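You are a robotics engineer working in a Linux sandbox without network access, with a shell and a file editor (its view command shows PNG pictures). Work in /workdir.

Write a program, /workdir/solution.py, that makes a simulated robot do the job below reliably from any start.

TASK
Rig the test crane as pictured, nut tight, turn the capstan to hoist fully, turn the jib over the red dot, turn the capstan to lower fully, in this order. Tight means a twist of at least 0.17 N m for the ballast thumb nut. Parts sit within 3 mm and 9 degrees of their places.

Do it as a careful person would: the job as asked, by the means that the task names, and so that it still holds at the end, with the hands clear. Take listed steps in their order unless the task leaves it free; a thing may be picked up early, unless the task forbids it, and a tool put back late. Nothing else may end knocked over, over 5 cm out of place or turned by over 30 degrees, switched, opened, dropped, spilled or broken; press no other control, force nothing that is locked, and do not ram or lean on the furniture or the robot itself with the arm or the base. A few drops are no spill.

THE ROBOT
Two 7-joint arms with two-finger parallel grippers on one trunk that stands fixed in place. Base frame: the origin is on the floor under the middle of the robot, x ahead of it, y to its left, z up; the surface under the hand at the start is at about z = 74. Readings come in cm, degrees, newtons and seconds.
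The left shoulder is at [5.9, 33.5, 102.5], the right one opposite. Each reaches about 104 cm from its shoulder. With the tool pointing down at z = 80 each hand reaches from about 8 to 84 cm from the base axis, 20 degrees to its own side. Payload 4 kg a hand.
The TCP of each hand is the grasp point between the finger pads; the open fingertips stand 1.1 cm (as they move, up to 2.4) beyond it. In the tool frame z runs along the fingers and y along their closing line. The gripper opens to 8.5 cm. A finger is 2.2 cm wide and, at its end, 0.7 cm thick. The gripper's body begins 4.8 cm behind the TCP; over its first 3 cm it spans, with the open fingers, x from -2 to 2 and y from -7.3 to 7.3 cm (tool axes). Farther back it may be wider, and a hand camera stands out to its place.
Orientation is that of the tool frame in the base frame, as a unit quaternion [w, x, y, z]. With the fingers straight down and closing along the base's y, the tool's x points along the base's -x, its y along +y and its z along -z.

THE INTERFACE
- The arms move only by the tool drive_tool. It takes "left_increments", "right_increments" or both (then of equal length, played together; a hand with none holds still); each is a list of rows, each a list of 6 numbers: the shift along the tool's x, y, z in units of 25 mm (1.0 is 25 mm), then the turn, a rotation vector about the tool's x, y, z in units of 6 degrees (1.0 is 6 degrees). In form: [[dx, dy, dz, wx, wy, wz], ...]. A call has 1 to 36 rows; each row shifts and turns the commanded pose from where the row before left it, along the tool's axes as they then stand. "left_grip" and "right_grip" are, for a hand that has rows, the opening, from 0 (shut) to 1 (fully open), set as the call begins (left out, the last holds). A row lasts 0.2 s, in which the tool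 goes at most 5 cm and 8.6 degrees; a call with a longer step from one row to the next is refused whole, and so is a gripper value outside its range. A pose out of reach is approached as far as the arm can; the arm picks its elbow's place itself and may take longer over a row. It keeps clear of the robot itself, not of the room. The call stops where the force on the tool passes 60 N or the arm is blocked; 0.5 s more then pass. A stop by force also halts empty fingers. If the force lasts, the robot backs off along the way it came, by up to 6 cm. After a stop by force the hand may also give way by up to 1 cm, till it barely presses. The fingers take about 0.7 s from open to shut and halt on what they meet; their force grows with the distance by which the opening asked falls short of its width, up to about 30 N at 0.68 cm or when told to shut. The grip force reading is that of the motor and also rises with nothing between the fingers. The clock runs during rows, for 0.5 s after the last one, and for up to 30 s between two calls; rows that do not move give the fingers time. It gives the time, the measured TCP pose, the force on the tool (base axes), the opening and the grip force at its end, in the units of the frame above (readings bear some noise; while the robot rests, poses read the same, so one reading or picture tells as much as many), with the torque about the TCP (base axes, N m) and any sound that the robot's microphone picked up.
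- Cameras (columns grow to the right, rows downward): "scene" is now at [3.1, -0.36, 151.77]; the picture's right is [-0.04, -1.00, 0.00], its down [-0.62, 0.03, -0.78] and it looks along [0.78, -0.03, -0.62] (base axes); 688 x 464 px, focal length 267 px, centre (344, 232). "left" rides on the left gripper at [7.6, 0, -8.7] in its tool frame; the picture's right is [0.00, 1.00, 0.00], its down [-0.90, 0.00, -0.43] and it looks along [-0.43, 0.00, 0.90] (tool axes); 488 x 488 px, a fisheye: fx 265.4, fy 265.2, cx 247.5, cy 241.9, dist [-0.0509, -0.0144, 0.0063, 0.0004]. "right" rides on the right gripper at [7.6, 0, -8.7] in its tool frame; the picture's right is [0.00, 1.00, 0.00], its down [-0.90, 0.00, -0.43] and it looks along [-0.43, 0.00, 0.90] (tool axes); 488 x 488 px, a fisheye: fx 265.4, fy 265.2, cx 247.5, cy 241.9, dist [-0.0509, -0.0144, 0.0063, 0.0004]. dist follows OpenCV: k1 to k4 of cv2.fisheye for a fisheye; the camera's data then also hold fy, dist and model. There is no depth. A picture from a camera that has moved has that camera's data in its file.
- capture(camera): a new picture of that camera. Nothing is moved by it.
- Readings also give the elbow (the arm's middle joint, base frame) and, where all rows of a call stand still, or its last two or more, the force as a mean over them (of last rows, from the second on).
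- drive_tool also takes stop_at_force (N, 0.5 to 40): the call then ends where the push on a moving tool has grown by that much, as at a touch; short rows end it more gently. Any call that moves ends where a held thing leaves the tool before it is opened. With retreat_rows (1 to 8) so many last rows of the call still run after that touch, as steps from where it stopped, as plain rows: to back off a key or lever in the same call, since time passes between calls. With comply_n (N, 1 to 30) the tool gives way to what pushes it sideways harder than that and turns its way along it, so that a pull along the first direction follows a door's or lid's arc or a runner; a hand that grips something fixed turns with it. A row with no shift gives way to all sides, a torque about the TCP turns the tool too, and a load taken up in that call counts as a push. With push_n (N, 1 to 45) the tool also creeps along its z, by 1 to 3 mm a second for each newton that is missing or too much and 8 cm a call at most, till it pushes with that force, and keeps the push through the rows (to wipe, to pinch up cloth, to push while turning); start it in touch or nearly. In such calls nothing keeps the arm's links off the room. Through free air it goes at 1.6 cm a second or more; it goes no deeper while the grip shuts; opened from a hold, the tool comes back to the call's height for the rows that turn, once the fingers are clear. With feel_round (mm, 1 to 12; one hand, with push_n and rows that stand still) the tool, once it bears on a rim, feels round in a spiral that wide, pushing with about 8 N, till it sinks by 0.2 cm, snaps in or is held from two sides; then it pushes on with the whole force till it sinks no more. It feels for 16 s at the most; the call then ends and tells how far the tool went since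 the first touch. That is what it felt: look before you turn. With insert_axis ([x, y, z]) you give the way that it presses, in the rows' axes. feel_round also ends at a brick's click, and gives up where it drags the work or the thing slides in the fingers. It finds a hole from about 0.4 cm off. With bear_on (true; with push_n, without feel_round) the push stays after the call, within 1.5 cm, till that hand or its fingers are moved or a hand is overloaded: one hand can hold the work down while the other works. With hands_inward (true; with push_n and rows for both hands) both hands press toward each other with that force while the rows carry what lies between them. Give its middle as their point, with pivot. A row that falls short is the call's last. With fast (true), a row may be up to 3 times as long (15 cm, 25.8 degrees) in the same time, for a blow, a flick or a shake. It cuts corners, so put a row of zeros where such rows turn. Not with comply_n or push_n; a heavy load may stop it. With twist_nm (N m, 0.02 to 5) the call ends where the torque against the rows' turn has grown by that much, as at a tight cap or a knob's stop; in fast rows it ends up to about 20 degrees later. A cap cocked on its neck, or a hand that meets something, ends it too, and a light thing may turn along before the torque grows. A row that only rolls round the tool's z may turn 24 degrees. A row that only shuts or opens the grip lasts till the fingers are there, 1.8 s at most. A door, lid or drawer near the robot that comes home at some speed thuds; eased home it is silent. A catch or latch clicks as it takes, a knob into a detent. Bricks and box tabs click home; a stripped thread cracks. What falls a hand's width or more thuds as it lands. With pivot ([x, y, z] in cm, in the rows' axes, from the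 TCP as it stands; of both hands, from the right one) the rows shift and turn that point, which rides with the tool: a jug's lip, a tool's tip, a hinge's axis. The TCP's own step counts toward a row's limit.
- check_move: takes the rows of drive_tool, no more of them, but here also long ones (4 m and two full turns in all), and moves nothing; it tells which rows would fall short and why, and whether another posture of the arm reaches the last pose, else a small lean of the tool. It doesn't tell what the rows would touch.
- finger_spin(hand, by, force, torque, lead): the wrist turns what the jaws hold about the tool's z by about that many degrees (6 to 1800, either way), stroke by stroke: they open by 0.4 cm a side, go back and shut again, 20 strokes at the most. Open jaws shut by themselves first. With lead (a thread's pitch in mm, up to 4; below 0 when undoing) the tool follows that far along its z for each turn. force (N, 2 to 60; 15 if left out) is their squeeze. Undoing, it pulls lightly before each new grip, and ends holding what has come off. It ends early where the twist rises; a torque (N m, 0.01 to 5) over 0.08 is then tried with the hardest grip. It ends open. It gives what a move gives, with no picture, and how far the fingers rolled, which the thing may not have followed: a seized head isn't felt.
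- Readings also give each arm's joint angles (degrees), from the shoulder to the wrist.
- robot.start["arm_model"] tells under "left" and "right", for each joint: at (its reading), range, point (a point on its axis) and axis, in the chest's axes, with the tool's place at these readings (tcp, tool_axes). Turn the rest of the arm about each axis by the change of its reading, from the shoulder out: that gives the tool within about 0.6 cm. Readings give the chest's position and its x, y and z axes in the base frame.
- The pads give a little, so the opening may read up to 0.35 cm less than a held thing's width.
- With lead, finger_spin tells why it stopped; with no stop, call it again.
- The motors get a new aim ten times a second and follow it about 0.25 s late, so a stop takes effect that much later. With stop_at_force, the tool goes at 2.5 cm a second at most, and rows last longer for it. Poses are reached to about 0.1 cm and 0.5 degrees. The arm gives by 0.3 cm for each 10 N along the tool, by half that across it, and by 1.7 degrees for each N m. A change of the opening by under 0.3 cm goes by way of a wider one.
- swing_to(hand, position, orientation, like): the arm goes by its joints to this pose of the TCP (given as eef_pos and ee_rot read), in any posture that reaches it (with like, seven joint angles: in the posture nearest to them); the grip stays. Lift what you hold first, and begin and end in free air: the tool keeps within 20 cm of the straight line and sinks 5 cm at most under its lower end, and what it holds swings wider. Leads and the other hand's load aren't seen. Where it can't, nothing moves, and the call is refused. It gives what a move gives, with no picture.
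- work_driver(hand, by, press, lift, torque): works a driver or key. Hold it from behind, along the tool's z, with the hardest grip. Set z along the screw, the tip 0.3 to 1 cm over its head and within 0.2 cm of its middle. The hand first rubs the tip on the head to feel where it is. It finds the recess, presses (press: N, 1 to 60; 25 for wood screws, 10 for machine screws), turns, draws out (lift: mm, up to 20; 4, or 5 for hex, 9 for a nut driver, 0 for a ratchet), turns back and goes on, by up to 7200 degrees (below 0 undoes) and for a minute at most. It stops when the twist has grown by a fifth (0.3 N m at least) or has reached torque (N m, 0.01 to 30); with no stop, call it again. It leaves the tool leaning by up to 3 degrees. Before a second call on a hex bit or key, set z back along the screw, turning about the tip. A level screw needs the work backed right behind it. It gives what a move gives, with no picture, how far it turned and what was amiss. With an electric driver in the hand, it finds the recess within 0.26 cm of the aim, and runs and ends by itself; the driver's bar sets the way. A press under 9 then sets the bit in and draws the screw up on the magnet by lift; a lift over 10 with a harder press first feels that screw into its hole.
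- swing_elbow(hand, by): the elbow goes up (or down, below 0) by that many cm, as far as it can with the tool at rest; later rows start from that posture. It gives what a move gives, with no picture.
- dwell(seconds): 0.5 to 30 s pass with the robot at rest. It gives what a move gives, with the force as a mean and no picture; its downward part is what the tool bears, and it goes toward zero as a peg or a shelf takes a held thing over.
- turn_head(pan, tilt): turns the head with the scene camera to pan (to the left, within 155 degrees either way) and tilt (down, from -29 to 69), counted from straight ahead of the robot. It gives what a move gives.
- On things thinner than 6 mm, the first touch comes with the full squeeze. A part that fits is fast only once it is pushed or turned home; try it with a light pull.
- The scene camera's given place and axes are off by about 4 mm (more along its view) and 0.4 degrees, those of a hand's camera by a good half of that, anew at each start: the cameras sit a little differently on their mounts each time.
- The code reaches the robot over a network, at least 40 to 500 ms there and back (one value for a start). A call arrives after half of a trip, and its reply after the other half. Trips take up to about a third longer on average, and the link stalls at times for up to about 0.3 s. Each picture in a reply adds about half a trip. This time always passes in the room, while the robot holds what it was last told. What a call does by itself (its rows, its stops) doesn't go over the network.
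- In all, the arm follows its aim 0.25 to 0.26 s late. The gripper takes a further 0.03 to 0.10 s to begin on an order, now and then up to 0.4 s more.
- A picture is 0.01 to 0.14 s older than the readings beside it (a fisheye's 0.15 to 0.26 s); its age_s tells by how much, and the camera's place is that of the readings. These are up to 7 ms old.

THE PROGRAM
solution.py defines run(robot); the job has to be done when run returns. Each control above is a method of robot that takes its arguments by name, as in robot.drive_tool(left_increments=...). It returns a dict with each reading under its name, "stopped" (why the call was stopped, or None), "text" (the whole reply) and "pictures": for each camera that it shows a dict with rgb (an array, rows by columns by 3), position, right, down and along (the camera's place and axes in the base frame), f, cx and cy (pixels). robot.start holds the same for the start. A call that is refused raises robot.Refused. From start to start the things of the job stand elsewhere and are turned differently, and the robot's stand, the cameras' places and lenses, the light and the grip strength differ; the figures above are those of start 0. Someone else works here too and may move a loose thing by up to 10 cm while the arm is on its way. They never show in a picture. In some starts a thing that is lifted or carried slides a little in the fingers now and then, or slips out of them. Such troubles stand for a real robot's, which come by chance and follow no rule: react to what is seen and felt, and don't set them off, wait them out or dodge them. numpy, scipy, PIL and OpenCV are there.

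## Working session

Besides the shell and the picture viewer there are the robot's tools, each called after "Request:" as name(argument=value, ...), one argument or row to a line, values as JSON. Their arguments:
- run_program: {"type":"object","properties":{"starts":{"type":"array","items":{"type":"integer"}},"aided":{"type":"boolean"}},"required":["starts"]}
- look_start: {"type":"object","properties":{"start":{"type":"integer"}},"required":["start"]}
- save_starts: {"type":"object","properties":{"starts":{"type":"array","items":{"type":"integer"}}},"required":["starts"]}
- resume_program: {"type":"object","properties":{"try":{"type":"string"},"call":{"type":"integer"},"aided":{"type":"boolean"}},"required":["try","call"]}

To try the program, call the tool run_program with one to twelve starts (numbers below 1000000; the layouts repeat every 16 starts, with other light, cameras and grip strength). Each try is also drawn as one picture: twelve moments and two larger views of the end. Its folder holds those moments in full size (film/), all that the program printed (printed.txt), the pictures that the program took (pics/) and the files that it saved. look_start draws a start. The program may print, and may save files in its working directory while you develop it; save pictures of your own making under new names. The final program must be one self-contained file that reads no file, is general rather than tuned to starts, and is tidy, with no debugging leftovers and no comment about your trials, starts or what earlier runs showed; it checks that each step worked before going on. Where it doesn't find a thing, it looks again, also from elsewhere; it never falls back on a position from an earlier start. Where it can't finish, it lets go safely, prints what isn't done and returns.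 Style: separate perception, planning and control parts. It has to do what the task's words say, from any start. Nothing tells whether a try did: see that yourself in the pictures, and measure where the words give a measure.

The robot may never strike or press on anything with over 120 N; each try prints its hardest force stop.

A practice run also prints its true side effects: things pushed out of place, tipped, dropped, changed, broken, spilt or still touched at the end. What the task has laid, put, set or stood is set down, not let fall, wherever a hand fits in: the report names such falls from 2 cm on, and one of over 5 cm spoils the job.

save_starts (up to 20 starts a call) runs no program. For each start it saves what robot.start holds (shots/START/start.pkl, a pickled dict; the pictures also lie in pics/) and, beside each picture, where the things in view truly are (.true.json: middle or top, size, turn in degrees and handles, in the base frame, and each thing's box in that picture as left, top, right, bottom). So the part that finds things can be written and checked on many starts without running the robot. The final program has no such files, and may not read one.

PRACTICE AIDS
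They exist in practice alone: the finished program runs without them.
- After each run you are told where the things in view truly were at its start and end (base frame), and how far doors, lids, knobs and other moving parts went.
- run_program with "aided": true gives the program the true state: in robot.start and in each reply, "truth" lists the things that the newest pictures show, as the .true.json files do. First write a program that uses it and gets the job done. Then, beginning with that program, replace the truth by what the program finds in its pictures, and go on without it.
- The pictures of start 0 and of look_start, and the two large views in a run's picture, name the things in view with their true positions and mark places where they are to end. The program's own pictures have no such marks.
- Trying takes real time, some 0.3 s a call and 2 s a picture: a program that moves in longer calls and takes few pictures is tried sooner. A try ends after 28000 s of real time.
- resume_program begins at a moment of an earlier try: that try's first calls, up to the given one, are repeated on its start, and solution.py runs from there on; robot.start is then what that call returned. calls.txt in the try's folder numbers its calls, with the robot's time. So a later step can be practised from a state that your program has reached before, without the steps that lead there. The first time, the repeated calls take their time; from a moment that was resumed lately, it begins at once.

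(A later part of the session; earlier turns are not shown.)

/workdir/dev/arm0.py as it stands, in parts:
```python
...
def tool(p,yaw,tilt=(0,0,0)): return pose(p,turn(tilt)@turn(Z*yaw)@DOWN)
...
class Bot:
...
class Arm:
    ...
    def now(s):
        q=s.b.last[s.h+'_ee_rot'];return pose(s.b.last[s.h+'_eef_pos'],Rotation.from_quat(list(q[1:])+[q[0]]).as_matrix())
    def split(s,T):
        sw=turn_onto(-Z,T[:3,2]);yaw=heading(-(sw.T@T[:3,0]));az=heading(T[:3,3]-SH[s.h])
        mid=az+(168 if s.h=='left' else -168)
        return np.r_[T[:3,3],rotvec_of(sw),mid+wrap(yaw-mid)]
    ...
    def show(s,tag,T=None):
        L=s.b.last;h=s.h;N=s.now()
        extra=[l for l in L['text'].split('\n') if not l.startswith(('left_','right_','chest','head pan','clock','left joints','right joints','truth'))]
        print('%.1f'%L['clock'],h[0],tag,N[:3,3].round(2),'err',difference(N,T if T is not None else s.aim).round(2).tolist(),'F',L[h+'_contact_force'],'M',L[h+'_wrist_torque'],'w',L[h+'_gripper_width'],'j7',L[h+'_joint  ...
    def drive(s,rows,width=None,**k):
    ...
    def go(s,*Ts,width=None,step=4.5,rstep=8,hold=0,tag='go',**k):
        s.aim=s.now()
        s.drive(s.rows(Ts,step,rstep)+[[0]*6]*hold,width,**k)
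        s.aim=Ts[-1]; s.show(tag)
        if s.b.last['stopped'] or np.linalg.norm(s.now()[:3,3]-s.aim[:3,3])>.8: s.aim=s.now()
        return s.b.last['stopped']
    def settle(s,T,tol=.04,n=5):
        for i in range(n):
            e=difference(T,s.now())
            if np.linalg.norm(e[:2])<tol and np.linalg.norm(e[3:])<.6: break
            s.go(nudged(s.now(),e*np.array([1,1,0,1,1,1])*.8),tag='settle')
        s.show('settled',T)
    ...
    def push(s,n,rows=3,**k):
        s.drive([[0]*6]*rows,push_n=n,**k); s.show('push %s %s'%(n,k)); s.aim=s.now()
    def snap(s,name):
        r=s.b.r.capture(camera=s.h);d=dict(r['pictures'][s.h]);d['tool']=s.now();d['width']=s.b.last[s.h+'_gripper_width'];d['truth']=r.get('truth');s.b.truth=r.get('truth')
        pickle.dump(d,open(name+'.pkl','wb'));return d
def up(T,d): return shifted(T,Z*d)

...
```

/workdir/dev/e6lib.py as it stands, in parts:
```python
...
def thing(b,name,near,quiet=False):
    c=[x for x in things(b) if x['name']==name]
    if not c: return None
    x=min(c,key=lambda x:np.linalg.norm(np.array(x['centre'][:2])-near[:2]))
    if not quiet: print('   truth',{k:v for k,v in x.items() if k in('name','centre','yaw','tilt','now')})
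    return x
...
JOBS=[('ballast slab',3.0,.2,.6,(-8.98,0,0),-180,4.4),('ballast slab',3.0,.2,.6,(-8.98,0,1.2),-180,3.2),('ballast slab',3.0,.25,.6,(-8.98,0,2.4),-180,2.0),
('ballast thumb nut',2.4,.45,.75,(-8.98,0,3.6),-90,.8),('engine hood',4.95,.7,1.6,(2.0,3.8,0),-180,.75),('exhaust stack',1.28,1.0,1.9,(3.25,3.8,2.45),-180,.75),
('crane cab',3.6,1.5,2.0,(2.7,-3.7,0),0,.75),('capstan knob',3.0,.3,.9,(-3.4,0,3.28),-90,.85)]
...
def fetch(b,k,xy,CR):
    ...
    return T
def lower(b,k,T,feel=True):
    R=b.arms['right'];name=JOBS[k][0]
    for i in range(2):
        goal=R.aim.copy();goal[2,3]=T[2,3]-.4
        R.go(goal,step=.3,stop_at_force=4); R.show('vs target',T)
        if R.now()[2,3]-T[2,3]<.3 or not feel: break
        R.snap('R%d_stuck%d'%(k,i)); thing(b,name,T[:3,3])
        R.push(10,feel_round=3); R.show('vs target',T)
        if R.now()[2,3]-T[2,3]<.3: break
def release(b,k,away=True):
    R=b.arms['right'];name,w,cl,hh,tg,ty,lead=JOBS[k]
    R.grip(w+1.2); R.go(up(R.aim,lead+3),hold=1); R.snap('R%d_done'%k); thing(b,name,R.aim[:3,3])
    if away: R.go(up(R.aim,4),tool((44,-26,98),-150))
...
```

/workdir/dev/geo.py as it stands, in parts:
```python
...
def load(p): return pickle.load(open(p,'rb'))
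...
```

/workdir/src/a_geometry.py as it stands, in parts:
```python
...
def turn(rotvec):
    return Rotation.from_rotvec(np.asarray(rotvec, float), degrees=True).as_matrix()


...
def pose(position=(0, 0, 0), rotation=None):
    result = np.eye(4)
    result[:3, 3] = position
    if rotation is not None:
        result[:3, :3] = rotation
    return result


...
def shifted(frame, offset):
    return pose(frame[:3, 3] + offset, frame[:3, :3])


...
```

```bash
cd /workdir; grep -v " settle " runs/008_start4/printed.txt | cut -c1-250 | sed -n 1,110p | grep -n "" | sed -n 8,100p
```

```text
8:15.2 r grip [43.92  4.68 76.55] err [0.02, -0.02, -0.04, 0.09, 0.21, 0.08] F [0.3, 0.7, 0.3] M [-0.02, 0.01, -0.03] w 3.0 j7 -100.2 
9:16.6 r go [43.94  4.79 82.5 ] err [0.04, 0.09, -0.09, 0.01, -0.26, -0.39] F [-0.2, -0.8, -0.8] M [0.04, -0.02, 0.01] w 3.0 j7 -101.0 
10:17.5 r go [44.03  4.82 91.56] err [0.09, 0.03, 0.06, -0.11, 0.05, 0.1] F [-1.2, 0.3, -2.2] M [0.0, 0.04, 0.0] w 3.0 j7 -98.9 
11:19.9 r go [ 57.5  -13.41  87.71] err [0.0, 0.11, -0.32, -0.11, -0.0, -0.0] F [-0.2, -0.2, -1.4] M [-0.01, 0.01, 0.03] w 3.0 j7 -34.1 
12:20.6 r settled [ 57.49 -13.54  87.8 ] err [-0.01, -0.02, 4.57, -0.11, -0.0, -0.0] F [0.1, -0.1, -1.7] M [0.04, 0.02, 0.03] w 3.0 j7 -34.0 
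13:   truth {'name': 'ballast slab', 'centre': [57.6, -13.6, 85.9], 'yaw': 90.0, 'tilt': 0}
14:21.5 r settled [ 57.39 -13.44  87.88] err [0.0, 0.02, 4.65, -0.11, -0.0, -0.0] F [0.2, -0.2, -1.9] M [0.03, -0.01, -0.05] w 3.0 j7 -34.1 
15:   truth {'name': 'ballast slab', 'centre': [57.5, -13.4, 85.9], 'yaw': 90.0, 'tilt': 0}
16:25.7 r go [ 57.37 -13.46  83.24] err [-0.04, 0.02, 0.41, 0.48, -0.0, -0.11] F [0.3, -0.7, -0.2] M [-0.03, 0.06, 0.0] w 3.0 j7 -34.7 stopped in row 17 (right hand): the force on the tool changed by as much as was asked; the commanded pose now lies on 
17:25.7 r vs target [ 57.37 -13.46  83.24] err [-0.02, -0.0, 0.01, 0.46, 0.0, -0.11] F [0.3, -0.7, -0.2] M [-0.03, 0.06, 0.0] w 3.0 j7 -34.7 stopped in row 17 (right hand): the force on the tool changed by as much as was asked; the commanded pose now li
18:26.6 r grip [ 57.27 -13.48  83.26] err [-0.1, -0.02, 0.02, 0.0, 0.0, 0.0] F [0.9, 0.2, -0.8] M [0.0, 0.03, -0.03] w 4.25 j7 -34.8 
19:27.8 r go [ 57.45 -13.3   90.79] err [0.08, 0.16, 0.15, 0.0, 0.0, 0.0] F [0.4, 0.4, 0.3] M [-0.01, -0.01, -0.01] w 4.25 j7 -32.7 
20:   truth {'name': 'ballast slab', 'centre': [57.4, -13.5, 81.3], 'yaw': 90.0, 'tilt': 0}
21:29.6 r go [ 43.95 -26.2   97.94] err [-0.05, -0.2, -0.06, 0.09, -0.33, 0.49] F [0.1, -0.1, -0.8] M [-0.01, 0.01, 0.0] w 4.25 j7 8.5 
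22:32.2 r go [64.63  0.7  89.56] err [0.13, 0.3, -0.44, -0.23, 0.57, -0.0] F [-0.2, -1.1, -0.7] M [0.01, 0.03, -0.01] w 5.23 j7 -35.6 
23:   truth {'name': 'ballast slab', 'centre': [64.5, 0.4, 75.2], 'yaw': -140.0, 'tilt': 0}
24:34.5 r go [6.461e+01 2.000e-02 8.134e+01] err [0.11, -0.38, 0.15, 0.31, -0.15, -0.31] F [0.8, 0.3, -0.5] M [0.01, 0.01, 0.01] w 5.23 j7 -84.4 
25:36.8 r settled [64.51  0.41 81.28] err [0.01, 0.01, 4.09, 0.2, 0.16, -0.16] F [-0.4, 0.0, -1.4] M [0.0, 0.01, -0.04] w 5.23 j7 -84.4 
26:37.9 r go [64.34  0.37 77.14] err [-0.16, -0.03, -0.05, 0.0, 0.0, 0.2] F [-0.2, 0.5, 0.4] M [-0.01, 0.01, -0.02] w 5.23 j7 -84.5 
27:39.1 r grip [64.35  0.37 77.17] err [-0.15, -0.03, -0.02, 0.0, 0.0, 0.1] F [-0.3, -0.2, -0.4] M [0.01, 0.02, -0.02] w 3.01 j7 -84.5 
28:40.5 r go [64.5   0.41 83.15] err [0.0, 0.01, -0.04, -0.1, 0.05, 0.2] F [0.4, -0.3, -2.0] M [0.01, -0.01, -0.01] w 3.01 j7 -83.8 
29:41.4 r go [64.56  0.63 92.05] err [0.06, 0.22, -0.1, 0.15, 0.06, -0.0] F [-0.4, 0.0, -2.6] M [0.02, -0.01, 0.03] w 3.01 j7 -82.6 
30:44.0 r go [ 57.63 -13.83  88.26] err [0.13, -0.31, 0.21, -0.23, -0.11, 0.11] F [-0.1, 0.8, -1.8] M [0.0, 0.0, 0.0] w 3.01 j7 -34.3 
31:47.1 r settled [ 57.5  -13.53  88.19] err [0.0, -0.01, 3.74, -0.23, -0.11, -0.0] F [0.4, 0.3, -1.2] M [-0.01, 0.03, -0.03] w 3.01 j7 -34.6 
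32:   truth {'name': 'ballast slab', 'centre': [57.4, -13.5, 81.3], 'yaw': 90.0, 'tilt': 0}
33:48.1 r settled [ 57.59 -13.53  88.29] err [-0.01, 0.02, 3.84, -0.23, -0.11, 0.11] F [0.7, -0.4, -1.3] M [0.02, 0.0, -0.01] w 3.01 j7 -34.5 
34:   truth {'name': 'ballast slab', 'centre': [57.7, -13.5, 86.4], 'yaw': -90.0, 'tilt': 0}
35:49.7 r go [ 57.68 -13.5   87.68] err [0.1, 0.05, 3.63, -0.18, -0.09, -0.0] F [0.1, -0.5, -0.4] M [0.02, 0.0, 0.0] w 3.01 j7 -34.5 stopped in row 5 (right hand): the force on the tool changed by as much as was asked; the commanded pose now lies on the
36:49.7 r vs target [ 57.68 -13.5   87.68] err [0.08, 0.05, 3.23, -0.23, -0.11, -0.0] F [0.1, -0.5, -0.4] M [0.02, 0.0, 0.0] w 3.01 j7 -34.5 stopped in row 5 (right hand): the force on the tool changed by as much as was asked; the commanded pose now lie
37:   truth {'name': 'ballast slab', 'centre': [57.5, -13.5, 81.3], 'yaw': 90.0, 'tilt': 0}
38:66.9 r push 10 {'feel_round': 3} [ 57.95 -13.54  87.67] err [0.27, -0.04, -0.01, 0.23, -0.23, -0.92] F [-0.3, 1.6, 7.7] M [0.03, 0.09, 0.01] w 3.01 j7 -34.1 the right tool went since the first touch: [0.27, -0.04, 0.0]
39:66.9 r vs target [ 57.95 -13.54  87.67] err [0.35, 0.01, 3.22, 0.0, -0.34, -0.92] F [-0.3, 1.6, 7.7] M [0.03, 0.09, 0.01] w 3.01 j7 -34.1 the right tool went since the first touch: [0.27, -0.04, 0.0]
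40:68.1 r go [ 57.92 -13.64  87.66] err [-0.03, -0.1, 3.61, 0.34, 0.11, 0.92] F [-0.9, 0.7, 1.0] M [0.04, 0.02, 0.03] w 3.01 j7 -33.0 stopped in row 3 (right hand): the force on the tool changed by as much as was asked; the commanded pose now lies on th
41:68.1 r vs target [ 57.92 -13.64  87.66] err [0.32, -0.09, 3.21, 0.34, -0.23, -0.0] F [-0.9, 0.7, 1.0] M [0.04, 0.02, 0.03] w 3.01 j7 -33.0 stopped in row 3 (right hand): the force on the tool changed by as much as was asked; the commanded pose now li
42:   truth {'name': 'ballast slab', 'centre': [57.3, -13.5, 81.3], 'yaw': 90.0, 'tilt': 0}
43:85.1 r push 10 {'feel_round': 3} [ 58.13 -13.74  87.67] err [0.21, -0.1, 0.01, -0.23, -0.12, 0.34] F [0.0, 2.2, 6.5] M [0.06, 0.05, -0.02] w 3.01 j7 -31.8 the right tool went since the first touch: [0.21, 0.03, 0.0]
44:85.1 r vs target [ 58.13 -13.74  87.67] err [0.53, -0.19, 3.22, 0.11, -0.34, 0.34] F [0.0, 2.2, 6.5] M [0.06, 0.05, -0.02] w 3.01 j7 -31.8 the right tool went since the first touch: [0.21, 0.03, 0.0]
45:86.9 r grip [ 58.11 -13.75  87.66] err [-0.02, -0.01, -0.01, -0.0, 0.11, 0.0] F [0.0, -0.3, -0.7] M [-0.03, -0.01, 0.0] w 4.26 j7 -31.8 
46:88.1 r go [ 58.18 -13.83  93.57] err [0.05, -0.09, -0.3, 0.0, 0.0, 0.0] F [0.4, 0.3, -0.1] M [-0.02, 0.01, 0.01] w 4.26 j7 -30.2 
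47:   truth {'name': 'ballast slab', 'centre': [57.4, -13.4, 81.3], 'yaw': 90.0, 'tilt': 0}
48:90.7 r go [ 43.82 -25.9   97.98] err [-0.18, 0.1, -0.02, -0.11, -0.03, -0.34] F [-0.4, -0.3, -0.6] M [-0.01, 0.04, -0.02] w 4.26 j7 9.0 
49:93.2 l go [65.2   9.14 89.93] err [0.0, 0.04, -0.07, 0.32, 0.16, 0.0] F [-0.4, 0.0, 0.7] M [-0.02, 0.01, -0.01] w 5.23 j7 66.1 
50:   truth {'name': 'ballast slab', 'centre': [65.2, 9.1, 75.2], 'yaw': -66.0, 'tilt': 0}
51:95.9 l go [65.22  9.02 81.32] err [0.02, -0.08, 0.08, -0.09, -0.14, -0.1] F [-0.5, -0.6, -0.1] M [-0.03, 0.02, -0.01] w 5.23 j7 125.3 
52:99.7 l settled [65.25  9.05 81.26] err [0.05, -0.05, 4.02, -0.09, -0.14, 0.01] F [0.9, 0.2, 0.2] M [0.02, 0.0, -0.02] w 5.23 j7 125.2 
53:100.9 l go [65.19  9.11 77.24] err [-0.01, 0.01, 0.0, 0.02, 0.47, 0.49] F [0.6, 0.3, -0.1] M [0.01, -0.01, 0.02] w 5.23 j7 124.5 
54:102.0 l grip [65.17  9.11 77.24] err [-0.03, 0.01, 0.0, 0.02, 0.47, 0.37] F [-0.8, -0.2, 0.9] M [-0.01, 0.02, 0.0] w 3.0 j7 124.5 
55:103.4 l go [65.09  9.14 83.13] err [-0.11, 0.04, -0.11, 0.0, 0.0, 0.01] F [0.1, 0.0, -2.1] M [-0.01, 0.03, -0.01] w 3.0 j7 125.3 
56:S yaw 180.0
57:108.4 l go [ 38.56 -10.53  78.04] err [0.08, -0.05, -0.1, 0.11, -0.34, -0.34] F [0.1, 0.3, -0.8] M [0.03, 0.03, 0.02] w 3.0 j7 -37.8 
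58:110.2 l go [ 38.4  -10.41  76.66] err [-0.08, 0.07, 0.62, 0.11, -0.34, 0.11] F [0.4, -0.1, 0.0] M [-0.01, -0.05, 0.01] w 3.0 j7 -37.9 stopped in row 6 (left hand): the force on the tool changed by as much as was asked; the commanded pose now lies on 
59:111.2 l grip [ 38.41 -10.41  76.65] err [0.01, 0.0, -0.01, 0.11, 0.57, 0.0] F [-0.7, -0.1, -1.0] M [-0.01, -0.03, -0.02] w 4.83 j7 -37.7 
60:114.7 l go [40.02 36.34 95.78] err [0.02, 0.34, -0.22, -0.11, -0.34, 0.23] F [-0.1, -0.3, -0.2] M [-0.04, 0.03, -0.01] w 4.83 j7 14.4 
61:117.2 r go [ 38.61 -10.77  89.91] err [0.11, -0.27, -0.09, 0.0, 0.0, -0.0] F [-0.3, -0.9, -0.3] M [0.0, 0.01, 0.0] w 5.24 j7 -43.3 
62:   truth {'name': 'ballast slab', 'centre': [38.4, -10.4, 74.6], 'yaw': 90.0, 'tilt': 0}
63:118.6 r go [ 38.26 -10.14  80.63] err [-0.14, 0.26, -0.01, -0.0, 0.11, -0.0] F [0.2, 0.4, -0.1] M [-0.02, 0.0, -0.01] w 5.24 j7 -48.2 
64:119.4 r settled [ 38.38 -10.4   80.71] err [-0.02, 0.0, 4.07, 0.0, 0.0, -0.0] F [-0.4, -0.5, -0.1] M [0.03, -0.02, -0.01] w 5.24 j7 -47.9 
65:120.5 r go [ 38.44 -10.49  76.59] err [0.04, -0.09, -0.05, -0.0, 0.11, -0.0] F [0.6, 0.4, -0.7] M [-0.02, 0.03, -0.01] w 5.24 j7 -49.3 
66:121.7 r grip [ 38.43 -10.41  76.64] err [0.03, -0.01, 0.0, -0.11, -0.0, -0.11] F [-0.6, -1.0, 0.6] M [0.01, -0.02, -0.04] w 3.02 j7 -49.4 
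67:123.1 r go [ 38.4  -10.46  82.78] err [0.0, -0.06, 0.14, 0.0, 0.0, -0.0] F [-0.9, -0.2, -1.0] M [0.03, 0.01, -0.04] w 3.02 j7 -46.5 
68:124.0 r go [ 38.52 -10.57  91.75] err [0.12, -0.11, -0.03, 0.0, 0.0, 0.0] F [-0.2, 0.0, -1.5] M [-0.01, 0.01, 0.0] w 3.02 j7 -42.3 
69:126.2 r go [ 57.31 -13.4   87.95] err [-0.19, 0.12, -0.17, 0.0, 0.0, -0.0] F [-0.1, -0.4, -2.1] M [0.01, 0.01, 0.01] w 3.02 j7 -28.8 
70:127.7 r settled [ 57.52 -13.52  88.01] err [0.02, 0.0, 2.29, -0.0, 0.11, -0.0] F [-0.4, 0.4, -1.0] M [-0.01, 0.01, 0.01] w 3.02 j7 -28.6 
71:   truth {'name': 'ballast slab', 'centre': [57.4, -13.5, 86.0], 'yaw': 90.0, 'tilt': 0}
72:128.6 r settled [ 57.63 -13.53  87.99] err [0.01, 0.01, 2.27, -0.0, 0.11, -0.0] F [-0.5, 0.7, -1.1] M [-0.02, -0.02, 0.01] w 3.02 j7 -28.5 
73:   truth {'name': 'ballast slab', 'centre': [57.6, -13.5, 86.0], 'yaw': 90.0, 'tilt': 0}
74:130.4 r go [ 57.61 -13.44  86.73] err [0.01, 0.1, 1.41, -0.0, 0.09, -0.0] F [0.0, -0.4, -1.7] M [-0.02, -0.02, 0.01] w 3.02 j7 -28.7 stopped in row 6 (right hand): the force on the tool changed by as much as was asked; the commanded pose now lies on 
75:130.4 r vs target [ 57.61 -13.44  86.73] err [-0.01, 0.1, 1.01, -0.0, 0.11, -0.0] F [0.0, -0.4, -1.7] M [-0.02, -0.02, 0.01] w 3.02 j7 -28.7 stopped in row 6 (right hand): the force on the tool changed by as much as was asked; the commanded pose now 
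76:   truth {'name': 'ballast slab', 'centre': [57.5, -13.4, 81.3], 'yaw': 90.0, 'tilt': 0}
77:144.3 r push 10 {'feel_round': 3} [ 57.4  -13.37  84.92] err [-0.21, 0.07, -1.81, -2.86, -0.11, 1.26] F [0.7, -1.7, 1.6] M [-0.1, 0.03, 0.1] w 3.02 j7 -29.7 the right tool went since the first touch: [-0.25, 0.07, -0.56]|stopped in row 3 (right hand)
78:144.3 r vs target [ 57.4  -13.37  84.92] err [-0.22, 0.17, -0.8, -2.86, -0.0, 1.26] F [0.7, -1.7, 1.6] M [-0.1, 0.03, 0.1] w 3.02 j7 -29.7 the right tool went since the first touch: [-0.25, 0.07, -0.56]|stopped in row 3 (right hand): it sank and bear
79:145.3 r grip [ 57.32 -13.    84.88] err [-0.08, 0.37, -0.04, 0.34, 0.01, 0.34] F [0.4, 4.5, -0.2] M [0.04, 0.01, 0.06] w 4.21 j7 -29.5 
80:146.5 r go [ 57.42 -13.57  90.05] err [0.02, -0.2, 0.13, -0.34, -0.13, -0.34] F [-0.3, 0.3, 0.0] M [0.0, 0.0, 0.04] w 4.23 j7 -29.0 
81:   truth {'name': 'ballast slab', 'centre': [57.2, -13.5, 81.3], 'yaw': 92.0, 'tilt': 0}
82:149.1 r go [ 43.95 -26.25  98.1 ] err [-0.05, -0.25, 0.1, 0.16, 0.28, -0.09] F [0.0, -0.1, 0.3] M [0.01, 0.0, -0.06] w 4.23 j7 13.7 
83:152.2 l go [50.19 25.32 90.11] err [-0.01, 0.02, 0.11, 0.16, 0.16, -0.16] F [-0.1, -1.0, 0.1] M [-0.05, 0.0, -0.01] w 4.67 j7 85.3 
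84:   truth {'name': 'ballast thumb nut', 'centre': [50.2, 25.3, 74.7], 'yaw': -71.0, 'tilt': 0}
85:153.7 l go [50.03 25.27 80.85] err [-0.17, -0.03, 0.01, -0.08, -0.24, 0.32] F [-0.3, -0.2, -0.1] M [-0.02, 0.0, -0.01] w 4.67 j7 86.2 
86:157.5 l settled [50.22 25.37 80.82] err [0.02, 0.07, 3.98, -0.16, 0.0, -0.16] F [0.2, -0.3, 0.2] M [0.0, 0.0, -0.01] w 4.67 j7 86.7 
87:158.6 l go [50.15 25.32 76.68] err [-0.05, 0.02, -0.16, 0.41, 0.24, 0.16] F [0.0, -0.3, 0.5] M [0.01, 0.03, 0.04] w 4.67 j7 87.2 
88:159.8 l grip [50.15 25.32 76.7 ] err [-0.05, 0.02, -0.14, 0.41, 0.24, 0.16] F [-0.5, 1.0, 0.2] M [-0.03, -0.02, -0.02] w 2.36 j7 87.2 
89:161.1 l go [50.21 25.28 82.98] err [0.01, -0.02, 0.14, -0.16, 0.0, -0.16] F [-0.4, 1.0, -0.7] M [-0.03, 0.01, -0.04] w 2.36 j7 86.5 
90:S yaw 89.99999999999999
91:163.9 l go [ 38.46 -10.44  78.28] err [0.0, 0.02, 0.08, 0.08, -0.41, 0.0] F [-0.6, 0.1, 0.5] M [0.02, 0.02, 0.0] w 2.36 j7 43.9 
92:165.7 l go [ 38.53 -10.51  76.71] err [0.07, -0.05, 0.61, 0.08, 0.24, 0.0] F [-1.1, 0.0, -0.5] M [0.01, 0.03, -0.02] w 2.36 j7 44.2 stopped in row 6 (left hand): the force on the tool changed by as much as was asked; the commanded pose now lies on th
93:166.6 l grip [ 38.53 -10.51  76.72] err [0.0, 0.0, 0.01, 0.0, 0.0, 0.0] F [0.2, 0.7, 0.2] M [0.01, 0.03, 0.0] w 4.27 j7 44.2 
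94:170.7 l go [40.05 35.87 95.92] err [0.05, -0.13, -0.08, 0.08, 0.24, -0.16] F [0.3, -0.3, 0.0] M [0.03, 0.02, 0.02] w 4.27 j7 100.0 
95:173.9 r go [ 38.31 -10.64  89.96] err [-0.19, -0.14, -0.04, -0.16, -0.0, -0.0] F [-0.1, 0.0, -0.5] M [0.0, -0.01, 0.01] w 4.65 j7 36.5 
96:   truth {'name': 'ballast thumb nut', 'centre': [38.5, -10.5, 74.7], 'yaw': -75.0, 'tilt': 0}
97:175.3 r go [ 38.64 -10.43  80.81] err [0.14, 0.07, -0.03, 0.24, -0.08, -0.0] F [0.2, 0.0, 0.5] M [0.02, 0.02, 0.03] w 4.65 j7 29.4 
98:179.1 r settled [ 38.43 -10.52  80.81] err [-0.07, -0.02, 3.97, 0.32, -0.16, -0.0] F [0.6, 0.0, 1.3] M [0.05, -0.04, 0.02] w 4.65 j7 29.2 
99:180.1 r go [ 38.53 -10.43  76.87] err [0.03, 0.07, 0.03, -0.16, 0.32, -0.16] F [-0.9, 0.3, 0.9] M [0.05, -0.02, 0.0] w 4.65 j7 26.4 
100:181.2 r grip [ 38.54 -10.43  76.9 ] err [0.04, 0.07, 0.06, -0.08, 0.24, -0.16] F [0.5, -0.3, 0.3] M [0.01, 0.02, 0.0] w 2.37 j7 26.3 
```

View /workdir/runs/008_start4/film.png

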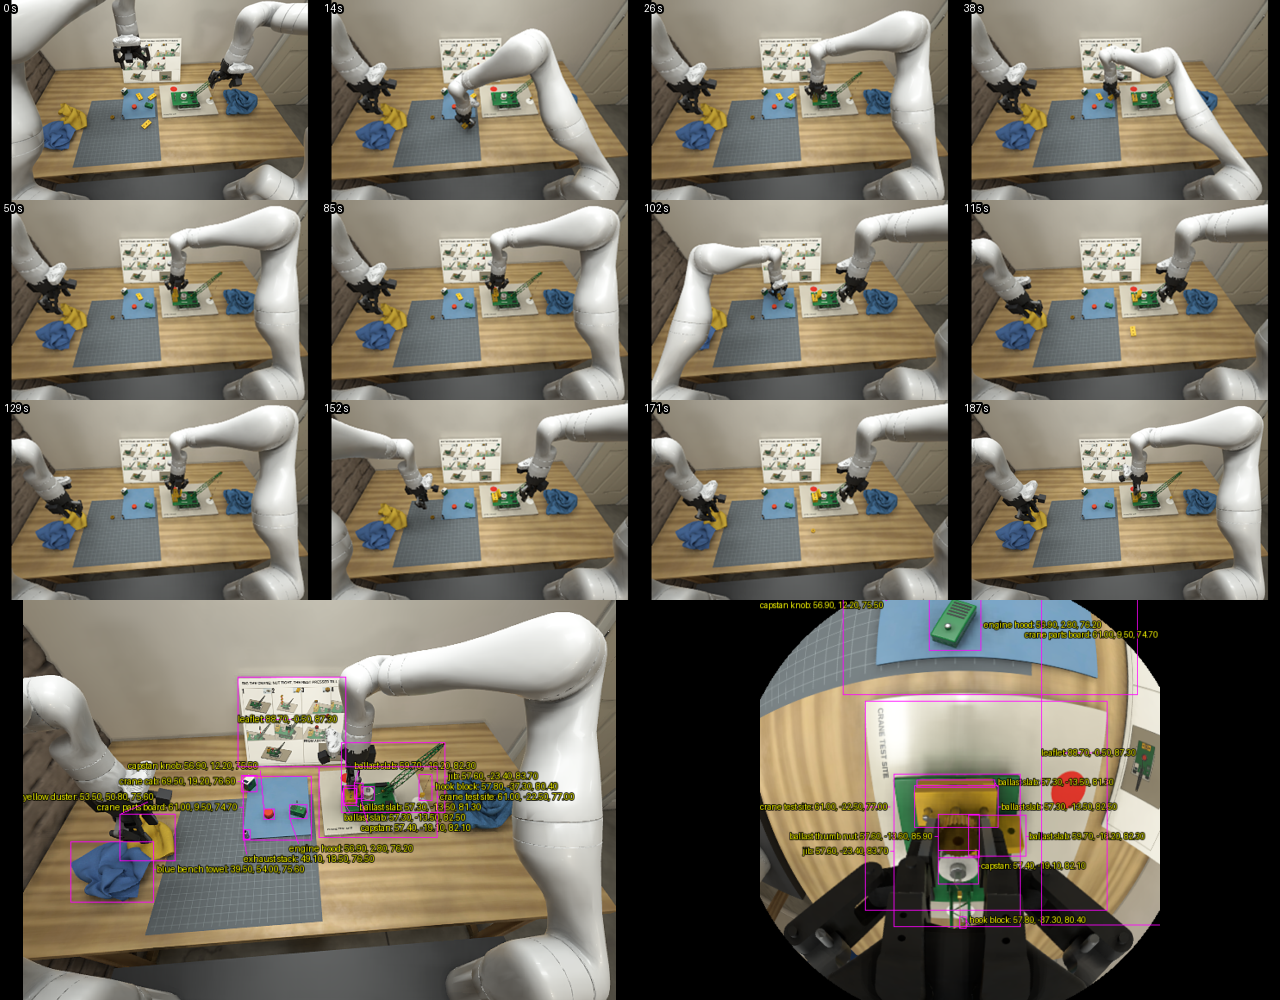

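```bash
cd /workdir; python - <<'EOF'
s=open('dev/e6lib.py').read()
s=s.replace("x=min(c,key=lambda x:np.linalg.norm(np.array(x['centre'][:2])-near[:2]))","x=min(c,key=lambda x:np.linalg.norm(np.array(x['centre'][:len(near)])-near))")
a=s.index('def lower');b=s.index('def release')
s=s[:a]+'''def lower(b,k,T,feel=True):
    R=b.arms['right'];name=JOBS[k][0]
    for i,(dx,dy) in enumerate([(0,0),(0,0),(.08,0),(0,.08),(-.08,0),(0,-.08),(.12,.12),(-.12,.12),(-.12,-.12),(.12,-.12)]):
        if i: R.go(up(R.now(),.2),tag='hop'); R.settle(shifted(T,(dx,dy,0)),n=2)
        goal=R.now();goal[2,3]=T[2,3]-.4
        R.go(goal,step=.3,stop_at_force=4,tag='down'); R.show('vs target',T)
        if R.now()[2,3]-T[2,3]<.3 or not feel: break
'''+s[b:]
s+='''
import os,json
def layout():
    n=int(os.getcwd().split('start')[-1].split('_')[0].split('/')[0])%16
    T={}
    for c in ['scene','left','right']:
        for t in json.load(open(f'/workdir/shots/{n}/pics/000_{c}.true.json'))['things']: T[(t['name'],tuple(t['centre']))]=t
    T=list(T.values());P=[t for t in T if t['name']=='jib'][0]['pivot'];xy=[]
    for nm in dict.fromkeys(j[0] for j in JOBS): xy+=sorted(tuple(t['centre'][:2]) for t in T if t['name']==nm)
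    return pose((P[0],P[1],80.68),turn(Z*-90)),xy
'''
open('dev/e6lib.py','w').write(s)
s=open('dev/arm0.py').read()
s=s.replace("def settle(s,T,tol=.04,n=5)","def settle(s,T,tol=.05,n=3)").replace("np.array([1,1,0,1,1,1])*.8","np.array([1,1,0,1,1,1])*.6").replace("N[:3,3].round(2),'err'","N[:3,3].round(2).tolist(),'err'")
s=s.replace("'|'.join(extra)[:400]","'|'.join(extra).replace('the force on the tool changed by as much as was asked; the commanded pose now lies on the row\\'s line, as far along as the tool got','TOUCH')[:500]")
open('dev/arm0.py','w').write(s)
EOF
cat > dev/e6.py <<'EOF'
def run(robot):
    b=Bot(robot);L,R=b.arms['left'],b.arms['right'];CR,xy=layout()
    L.go(tool((40,36,104),90)); R.go(up(R.now(),6),tool((42,-20,104),-150))
    for k in range(3):
        T=fetch(b,k,xy[k],CR);lower(b,k,T);release(b,k)
    T=fetch(b,3,xy[3],CR);lower(b,3,T,False)
    R.snap('nut_touch');thing(b,JOBS[3][0],T[:3,3])
EOF
cat src/a_geometry.py dev/arm0.py dev/e6lib.py dev/e6.py > solution.py
```

```text
(no output)
```

Request:
run_program(
  starts=[4,6],
  aided=true,
)

```text
start 4: the program ran to its end; ended at 171 s after 143 calls; force stops 0; side effects: rig nut is still touched; picture: runs/009_start4/film.png
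truly, at the start (base frame, cm): ballast slab middle [43.9, 4.7, 74.6], turned 43.0 degrees; ballast slab middle [65.2, 9.1, 75.2], turned -66.0 degrees; ballast slab middle [64.5, 0.4, 75.2], turned -140.0 degrees; ballast thumb nut middle [50.2, 25.3, 74.7], turned -71.0 degrees; engine hood middle [56.9, 2.8, 76.2], turned -114.0 degrees; exhaust stack middle [49.1, 18.5, 76.5], turned -149.0 degrees; crane cab middle [69.5, 19.2, 76.6], turned 144.0 degrees; capstan knob middle [56.9, 12.2, 75.5], turned -86.0 degrees; capstan middle [57.5, -19.1, 82.1], turned to -0.0 degrees (shut 0.0, open 300.0); jib middle [57.5, -23.4, 83.7], turned to 0.0 degrees (shut 0.0, open 170.0); hoist rope middle [57.5, -37.3, 93.6], turned to -0.0 degrees (shut -60.0, open 60.0); hook block middle [57.5, -37.3, 80.0], slid to -0.0 (shut -0.1, open 8.2); crane test site middle [61.0, -22.5, 77.0], turned -90.0 degrees; blue club t-shirt middle [55.5, -56.5, 77.1]; crane parts board middle [61.0, 9.5, 74.7], turned -90.0 degrees; leaflet middle [88.7, -0.5, 87.3], turned -93.0 degrees
truly, at the end (base frame, cm): ballast slab middle [57.6, -13.4, 81.3], turned 90.0 degrees; ballast slab middle [57.6, -13.5, 83.7], turned 90.0 degrees; ballast slab middle [57.6, -13.5, 82.5], turned -91.0 degrees; ballast thumb nut middle [57.5, -13.5, 85.7], turned -75.0 degrees; engine hood middle [57.0, 2.9, 76.2], turned -114.0 degrees; exhaust stack middle [49.2, 18.6, 76.5], turned -149.0 degrees; crane cab middle [69.6, 19.3, 76.6], turned 144.0 degrees; capstan knob middle [57.0, 12.3, 75.5], turned -86.0 degrees; capstan middle [57.5, -19.1, 82.1], turned to -0.0 degrees (shut 0.0, open 300.0); jib middle [57.5, -23.4, 83.7], turned to -0.0 degrees (shut 0.0, open 170.0); crane test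 site middle [61.0, -22.5, 77.0], turned -90.0 degrees; hook block middle [57.5, -37.3, 80.0], slid to -0.0 (shut -0.1, open 8.2); blue bench towel middle [39.5, 54.0, 75.6]; crane parts board middle [61.1, 9.6, 74.7], turned -90.0 degrees; yellow duster middle [53.5, 50.8, 75.6]; leaflet middle [88.7, -0.5, 87.3], turned -93.0 degrees
truly, parts that move: capstan turns from 0 (shut) to 300 (open) degrees: -0 at the start, -0 to -0 on the way, -0 at the end; jib turns from 0 (shut) to 170 (open) degrees: 0 at the start, 0 to 0.5 on the way, -0 at the end; hoist rope turns from -60 (shut) to 60 (open) degrees: -0 at the start, -0.1 to 0.1 on the way, 0.1 at the end; hook block slides from -1 (shut) to 82 (open) mm: -0 at the start, -0 to -0 on the way, -0 at the end
4, 80.75] err [0.09, 0.06, 3.91, -0.08, -0.24, -0.32] F [0.8, 0.7, -0.1] M [-0.01, -0.01, 0.02] w 4.63 j7 28.8 
160.0 r go [38.4, -10.23, 76.77] err [-0.1, -0.03, -0.07, -0.08, 0.24, 0.16] F [-0.4, 0.0, -0.2] M [0.06, 0.0, -0.01] w 4.63 j7 26.5 
161.2 r grip [38.41, -10.25, 76.85] err [-0.09, -0.05, 0.01, -0.0, 0.16, 0.16] F [-0.1, 0.4, -0.1] M [0.01, -0.01, -0.01] w 2.37 j7 26.5 
162.3 r go [38.45, -10.29, 82.96] err [-0.05, -0.09, 0.12, -0.0, 0.16, 0.16] F [0.5, -0.1, 1.1] M [0.0, -0.01, 0.0] w 2.37 j7 31.4 
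163.3 r go [38.31, -10.16, 91.96] err [-0.14, 0.13, 0.0, 0.0, 0.0, 0.0] F [1.1, -0.1, -0.5] M [-0.03, 0.02, -0.01] w 2.37 j7 38.0 
165.5 r go [57.54, -13.47, 88.04] err [0.04, 0.05, -0.29, -0.08, 0.08, -0.32] F [-1.6, -1.8, -2.0] M [-0.02, 0.03, 0.0] w 2.37 j7 51.9 
166.2 r settle [57.54, -13.47, 88.04] err [0.02, 0.03, 0.0, 0.03, 0.13, -0.03] F [-3.7, -1.0, -1.5] M [-0.01, 0.01, -0.02] w 2.37 j7 52.0 
167.0 r settle [57.54, -13.47, 88.04] err [0.02, 0.03, 0.0, -0.08, 0.02, 0.39] F [-4.9, 0.0, -1.9] M [0.01, 0.12, -0.03] w 2.37 j7 52.4 
167.8 r settle [57.57, -13.52, 88.14] err [0.05, -0.02, 0.1, 0.03, -0.19, 0.19] F [-3.2, 1.8, -0.2] M [0.02, 0.1, 0.0] w 2.37 j7 52.5 
167.8 r settled [57.57, -13.52, 88.14] err [0.07, 0.0, 1.01, 0.0, -0.16, 0.32] F [-3.2, 1.8, -0.2] M [0.02, 0.1, 0.0] w 2.37 j7 52.5 
   truth {'name': 'ballast thumb nut', 'centre': [57.6, -13.5, 85.8], 'yaw': -75.0, 'tilt': 0}
168.6 r settle [57.61, -13.65, 88.26] err [0.1, -0.12, 0.12, 0.0, -0.1, -0.49] F [0.2, -0.4, -0.4] M [0.0, 0.01, -0.01] w 2.37 j7 52.2 
169.3 r settle [57.51, -13.61, 88.27] err [-0.02, -0.03, 0.01, -0.0, -0.1, 0.19] F [-0.4, 0.3, 0.8] M [0.02, 0.0, 0.01] w 2.37 j7 52.5 
170.1 r settle [57.49, -13.58, 88.25] err [0.0, -0.01, -0.02, 0.0, -0.1, 0.0] F [0.7, -0.7, -0.4] M [0.01, 0.01, 0.03] w 2.37 j7 52.5 
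170.1 r settled [57.49, -13.58, 88.25] err [0.02, -0.04, 1.12, 0.0, -0.16, 0.0] F [0.7, -0.7, -0.4] M [0.01, 0.01, 0.03] w 2.37 j7 52.5 
   truth {'name': 'ballast thumb nut', 'centre': [57.5, -13.5, 85.8], 'yaw': -75.0, 'tilt': 2}
171.3 r down [57.51, -13.53, 88.04] err [0.02, 0.05, 1.31, 0.0, 0.0, 0.0] F [-0.5, 0.2, -0.1] M [-0.05, 0.0, -0.02] w 2.37 j7 52.4 stopped in row 3 (right hand): TOUCH
171.3 r vs target [57.51, -13.53, 88.04] err [0.04, 0.01, 0.91, 0.0, -0.16, 0.0] F [-0.5, 0.2, -0.1] M [-0.05, 0.0, -0.02] w 2.37 j7 52.4 stopped in row 3 (right hand): TOUCH
   truth {'name': 'ballast thumb nut', 'centre': [57.5, -13.5, 85.7], 'yaw': -75.0, 'tilt': 2}

start 6: the program crashed; ended at 27 s after 29 calls; force stops 0; side effects: none; picture: runs/009_start6/film.png
truly, at the start (base frame, cm): ballast slab middle [54.2, 25.2, 74.6], turned -65.0 degrees; ballast slab middle [54.2, 6.0, 75.2], turned 106.0 degrees; ballast slab middle [42.4, 12.3, 74.6], turned 31.0 degrees; ballast thumb nut middle [60.7, 17.6, 75.3], turned -128.0 degrees; engine hood middle [43.4, 4.0, 75.6], turned 67.0 degrees; exhaust stack middle [70.6, 4.8, 76.5], turned 97.0 degrees; crane cab middle [66.2, 9.2, 76.6], turned 44.0 degrees; capstan knob middle [75.9, 3.5, 74.9], turned -177.0 degrees; capstan middle [57.5, -19.1, 82.1], turned to -0.0 degrees (shut 0.0, open 300.0); jib middle [57.5, -23.4, 83.7], turned to 0.0 degrees (shut 0.0, open 170.0); hoist rope middle [57.5, -37.3, 93.6], turned to -0.0 degrees (shut -60.0, open 60.0); hook block middle [57.5, -37.3, 80.0], slid to -0.0 (shut -0.1, open 8.2); blue club t-shirt middle [55.5, -56.5, 77.1]; crane test site middle [61.0, -22.5, 77.0], turned -90.0 degrees; crane parts board middle [61.0, 9.5,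 74.7], turned -90.0 degrees
truly, at the end (base frame, cm): ballast slab middle [54.2, 25.2, 74.6], turned -65.0 degrees; ballast slab middle [54.2, 6.0, 75.2], turned 106.0 degrees; ballast slab middle [42.4, 12.3, 74.6], turned 31.0 degrees; ballast thumb nut middle [60.7, 17.6, 75.3], turned -128.0 degrees; engine hood middle [43.4, 4.0, 75.6], turned 67.0 degrees; exhaust stack middle [70.6, 4.8, 76.5], turned 97.0 degrees; crane cab middle [66.2, 9.2, 76.6], turned 44.0 degrees; capstan knob middle [75.9, 3.5, 74.9], turned -177.0 degrees; capstan middle [57.5, -19.1, 82.1], turned to -0.0 degrees (shut 0.0, open 300.0); jib middle [57.5, -23.4, 83.7], turned to 0.0 degrees (shut 0.0, open 170.0); hoist rope middle [57.5, -37.3, 93.6], turned to -0.0 degrees (shut -60.0, open 60.0); hook block middle [57.5, -37.3, 80.0], slid to -0.0 (shut -0.1, open 8.2); crane test site middle [61.0, -22.5, 77.0], turned -90.0 degrees; blue bench towel middle [39.5, 54.0, 75.6]; yellow duster middle [53.5, 50.9, 75.6]; blue club t-shirt middle [55.5, -56.5, 77.1]
truly, parts that move: capstan turns from 0 (shut) to 300 (open) degrees: -0 at the start, -0 to -0 on the way, -0 at the end; jib turns from 0 (shut) to 170 (open) degrees: 0 at the start, 0 to 0 on the way, 0 at the end; hoist rope turns from -60 (shut) to 60 (open) degrees: -0 at the start, -0 to -0 on the way, -0 at the end; hook block slides from -1 (shut) to 82 (open) mm: -0 at the start, -0 to -0 on the way, -0 at the end
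 end (1 is at the shoulder); short by 2.1 cm and 8.0 degrees)
22.6 r settle [47.75, -31.84, 104.72] err [3.21, -26.49, -0.11, 1.75, -0.16, -106.86] F [-0.6, -0.1, 0.5] M [0.02, 0.02, 0.0] w 5.26 j7 -175.4 right hand out of reach, approached as far as the arm can: row 1 (row 1: joint 6, 7 at its end (1 is at the shoulder); short by 0.9 cm and 8.0 degrees)
23.4 r settle [47.59, -31.87, 104.73] err [3.05, -26.51, 0.01, 2.24, -0.73, -107.27] F [0.3, 0.6, 0.5] M [0.0, 0.01, -0.02] w 5.26 j7 -175.4 right hand out of reach, approached as far as the arm can: row 1 (row 1: joint 6, 7 at its end (1 is at the shoulder); short by 0.9 cm and 8.0 degrees)
24.1 r settle [47.52, -31.85, 104.69] err [3.04, -26.48, -0.04, 2.3, -0.31, -107.61] F [0.3, 0.7, -0.2] M [0.01, 0.06, 0.02] w 5.26 j7 -175.8 right hand out of reach, approached as far as the arm can: row 1 (row 1: joint 6, 7 at its end (1 is at the shoulder); short by 0.8 cm and 8.0 degrees)
24.1 r settled [47.52, -31.85, 104.69] err [5.12, -44.15, 28.1, 3.82, -0.52, -179.01] F [0.3, 0.7, -0.2] M [0.01, 0.06, 0.02] w 5.26 j7 -175.8 right hand out of reach, approached as far as the arm can: row 1 (row 1: joint 6, 7 at its end (1 is at the shoulder); short by 0.8 cm and 8.0 degrees)
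24.9 r go [47.4, -31.85, 104.53] err [5.0, -44.15, 27.94, 3.91, -0.36, -178.85] F [0.2, -0.7, 0.7] M [0.01, -0.02, 0.01] w 5.26 j7 -175.4 right hand out of reach, approached as far as the arm can: row 1 (row 1: joint 6, 7 at its end (1 is at the shoulder); short by 1.9 cm and 6.0 degrees)
26.1 r grip [47.4, -31.84, 104.53] err [0.0, 0.01, 0.0, 0.01, -0.0, -0.41] F [0.4, 0.1, 0.3] M [0.0, 0.0, 0.01] w 0.02 j7 -175.9 
26.9 r go [47.3, -31.83, 104.47] err [4.9, -44.13, 21.88, 3.92, -0.36, -179.27] F [-0.3, -0.5, 0.5] M [-0.04, 0.0, 0.03] w 0.02 j7 -175.7 right hand out of reach, approached as far as the arm can: row 1 (row 1: joint 6, 7 at its end (1 is at the shoulder); short by 1.9 cm and 7.0 degrees)
Traceback (most recent call last):
  File "solution.py", line 222, in run
    T=fetch(b,k,xy[k],CR);lower(b,k,T);release(b,k)
  File "solution.py", line 184, in fetch
    H=grab(R,name,xy,w,cl,hh,ty if name!='crane cab' else -20,'R%d'%k)
  File "solution.py", line 170, in grab
    raise RuntimeError('no grab')
RuntimeError: no grab
```

```bash
cd /workdir; tail -3 runs/009_start4/calls.txt | cut -c1-200; cat > dev/e7.py <<'EOF'
def run(robot):
    b=Bot(robot);L,R=b.arms['left'],b.arms['right'];CR,xy=layout()
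    R.snap('n0');t=thing(b,JOBS[3][0],R.now()[:3,3]);print(t)
    R.push(3);R.snap('n1');t=thing(b,JOBS[3][0],R.now()[:3,3])
    for i in range(8):
        b.last=robot.finger_spin(hand='right',by=180,lead=1.5,torque=.2);R.show('spin');R.snap('s%d'%i);t=thing(b,JOBS[3][0],R.now()[:3,3])
EOF
cat src/a_geometry.py dev/arm0.py dev/e6lib.py dev/e7.py > solution.py; sed -i "s/\[:500\]/[:900]/" solution.py
```

```text
141 170.2 s capture
142 171.3 s drive_tool
143 171.3 s capture
```

Request:
resume_program(
  try="009_start4",
  call=142,
  aided=true,
)

```text
start 4: the program ran to its end; ended at 190 s after 19 calls; force stops 0; side effects: rig boom is still touched; picture: runs/010_start4/film.png
truly, at the start (base frame, cm): ballast slab middle [43.9, 4.7, 74.6], turned 43.0 degrees; ballast slab middle [65.2, 9.1, 75.2], turned -66.0 degrees; ballast slab middle [64.5, 0.4, 75.2], turned -140.0 degrees; ballast thumb nut middle [50.2, 25.3, 74.7], turned -71.0 degrees; engine hood middle [56.9, 2.8, 76.2], turned -114.0 degrees; exhaust stack middle [49.1, 18.5, 76.5], turned -149.0 degrees; crane cab middle [69.5, 19.2, 76.6], turned 144.0 degrees; capstan knob middle [56.9, 12.2, 75.5], turned -86.0 degrees; capstan middle [57.5, -19.1, 82.1], turned to -0.0 degrees (shut 0.0, open 300.0); jib middle [57.5, -23.4, 83.7], turned to 0.0 degrees (shut 0.0, open 170.0); hoist rope middle [57.5, -37.3, 93.6], turned to -0.0 degrees (shut -60.0, open 60.0); hook block middle [57.5, -37.3, 80.0], slid to -0.0 (shut -0.1, open 8.2); crane test site middle [61.0, -22.5, 77.0], turned -90.0 degrees; blue club t-shirt middle [55.5, -56.5, 77.1]; crane parts board middle [61.0, 9.5, 74.7], turned -90.0 degrees; leaflet middle [88.7, -0.5, 87.3], turned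 -93.0 degrees
truly, at the end (base frame, cm): ballast slab middle [57.4, -13.5, 81.3], turned 90.0 degrees; ballast slab middle [57.5, -15.6, 82.2], turned 157.0 degrees; ballast slab middle [57.5, -13.4, 82.5], turned -90.0 degrees; ballast thumb nut middle [41.8, -2.0, 74.7], turned -77.0 degrees; engine hood middle [56.9, 2.8, 76.2], turned -114.0 degrees; exhaust stack middle [49.1, 18.5, 76.5], turned -149.0 degrees; crane cab middle [69.5, 19.2, 76.6], turned 144.0 degrees; capstan knob middle [56.9, 12.2, 75.5], turned -86.0 degrees; capstan middle [57.5, -19.1, 82.1], turned to 0.0 degrees (shut 0.0, open 300.0); jib middle [57.6, -23.4, 83.7], turned to 0.5 degrees (shut 0.0, open 170.0); crane test site middle [61.0, -22.5, 77.0], turned -90.0 degrees; hoist rope middle [57.6, -37.3, 93.6], turned to -0.0 degrees (shut -60.0, open 60.0); hook block middle [57.6, -37.3, 80.0], slid to 0.0 (shut -0.1, open 8.2); blue bench towel middle [39.5, 54.0, 75.6]; crane parts board middle [61.0, 9.5, 74.7], turned -90.0 degrees; yellow duster middle [53.5, 50.8, 75.6]
truly, parts that move: capstan turns from 0 (shut) to 300 (open) degrees: -0 at the start, -0 to 0.2 on the way, 0 at the end; jib turns from 0 (shut) to 170 (open) degrees: 0 at the start, 0 to 0.5 on the way, 0.5 at the end; hoist rope turns from -60 (shut) to 60 (open) degrees: -0 at the start, -0 to 0.1 on the way, -0 at the end; hook block slides from -1 (shut) to 82 (open) mm: -0 at the start, -0 to -0 on the way, 0 at the end
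ballast thumb nut', 'centre': [41.8, -2.0, 74.7], 'yaw': -77.0, 'tilt': 0}
174.8 r spin [57.62, -13.89, 87.48] err [-0.06, 0.0, 0.01, -0.08, 0.08, -0.0] F [-0.5, -0.1, 1.2] M [-0.02, 0.02, 0.04] w 0.0 j7 50.9 fingers rolled: 0.0|strokes: 0|stopped: the jaws are shut, and hold nothing
   truth {'name': 'ballast thumb nut', 'centre': [41.8, -2.0, 74.7], 'yaw': -77.0, 'tilt': 0}
177.0 r spin [57.62, -13.89, 87.48] err [-0.06, 0.0, 0.01, -0.08, 0.08, -0.0] F [-0.4, 1.3, -0.6] M [0.02, -0.02, 0.0] w 0.0 j7 50.9 fingers rolled: 0.0|strokes: 0|stopped: the jaws are shut, and hold nothing
   truth {'name': 'ballast thumb nut', 'centre': [41.8, -2.0, 74.7], 'yaw': -77.0, 'tilt': 0}
179.1 r spin [57.62, -13.89, 87.48] err [-0.06, 0.0, 0.01, -0.08, 0.08, -0.0] F [0.0, 0.1, 1.0] M [0.03, -0.01, 0.01] w 0.0 j7 50.9 fingers rolled: 0.0|strokes: 0|stopped: the jaws are shut, and hold nothing
   truth {'name': 'ballast thumb nut', 'centre': [41.8, -2.0, 74.7], 'yaw': -77.0, 'tilt': 0}
181.3 r spin [57.62, -13.89, 87.48] err [-0.06, 0.0, 0.01, -0.08, 0.08, -0.0] F [-0.5, 0.0, -0.5] M [0.01, -0.05, 0.01] w 0.0 j7 50.9 fingers rolled: 0.0|strokes: 0|stopped: the jaws are shut, and hold nothing
   truth {'name': 'ballast thumb nut', 'centre': [41.8, -2.0, 74.7], 'yaw': -77.0, 'tilt': 0}
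183.4 r spin [57.62, -13.89, 87.48] err [-0.06, 0.0, 0.01, -0.08, 0.08, -0.0] F [0.1, 1.2, -0.2] M [0.01, -0.02, -0.01] w 0.0 j7 50.9 fingers rolled: 0.0|strokes: 0|stopped: the jaws are shut, and hold nothing
   truth {'name': 'ballast thumb nut', 'centre': [41.8, -2.0, 74.7], 'yaw': -77.0, 'tilt': 0}
185.6 r spin [57.62, -13.89, 87.48] err [-0.06, 0.0, 0.01, -0.08, 0.08, -0.0] F [0.0, -0.7, 1.2] M [-0.01, 0.04, -0.03] w 0.0 j7 50.9 fingers rolled: 0.0|strokes: 0|stopped: the jaws are shut, and hold nothing
   truth {'name': 'ballast thumb nut', 'centre': [41.8, -2.0, 74.7], 'yaw': -77.0, 'tilt': 0}
187.7 r spin [57.62, -13.89, 87.48] err [-0.06, 0.0, 0.01, -0.08, 0.08, -0.0] F [-1.2, 0.4, 0.2] M [0.0, -0.01, 0.0] w 0.0 j7 50.9 fingers rolled: 0.0|strokes: 0|stopped: the jaws are shut, and hold nothing
   truth {'name': 'ballast thumb nut', 'centre': [41.8, -2.0, 74.7], 'yaw': -77.0, 'tilt': 0}
190.0 r spin [57.62, -13.89, 87.48] err [-0.06, 0.0, 0.01, -0.08, 0.08, -0.0] F [0.5, 0.3, -0.1] M [-0.01, 0.01, 0.03] w 0.0 j7 50.9 fingers rolled: 0.0|strokes: 0|stopped: the jaws are shut, and hold nothing
   truth {'name': 'ballast thumb nut', 'centre': [41.8, -2.0, 74.7], 'yaw': -77.0, 'tilt': 0}
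```

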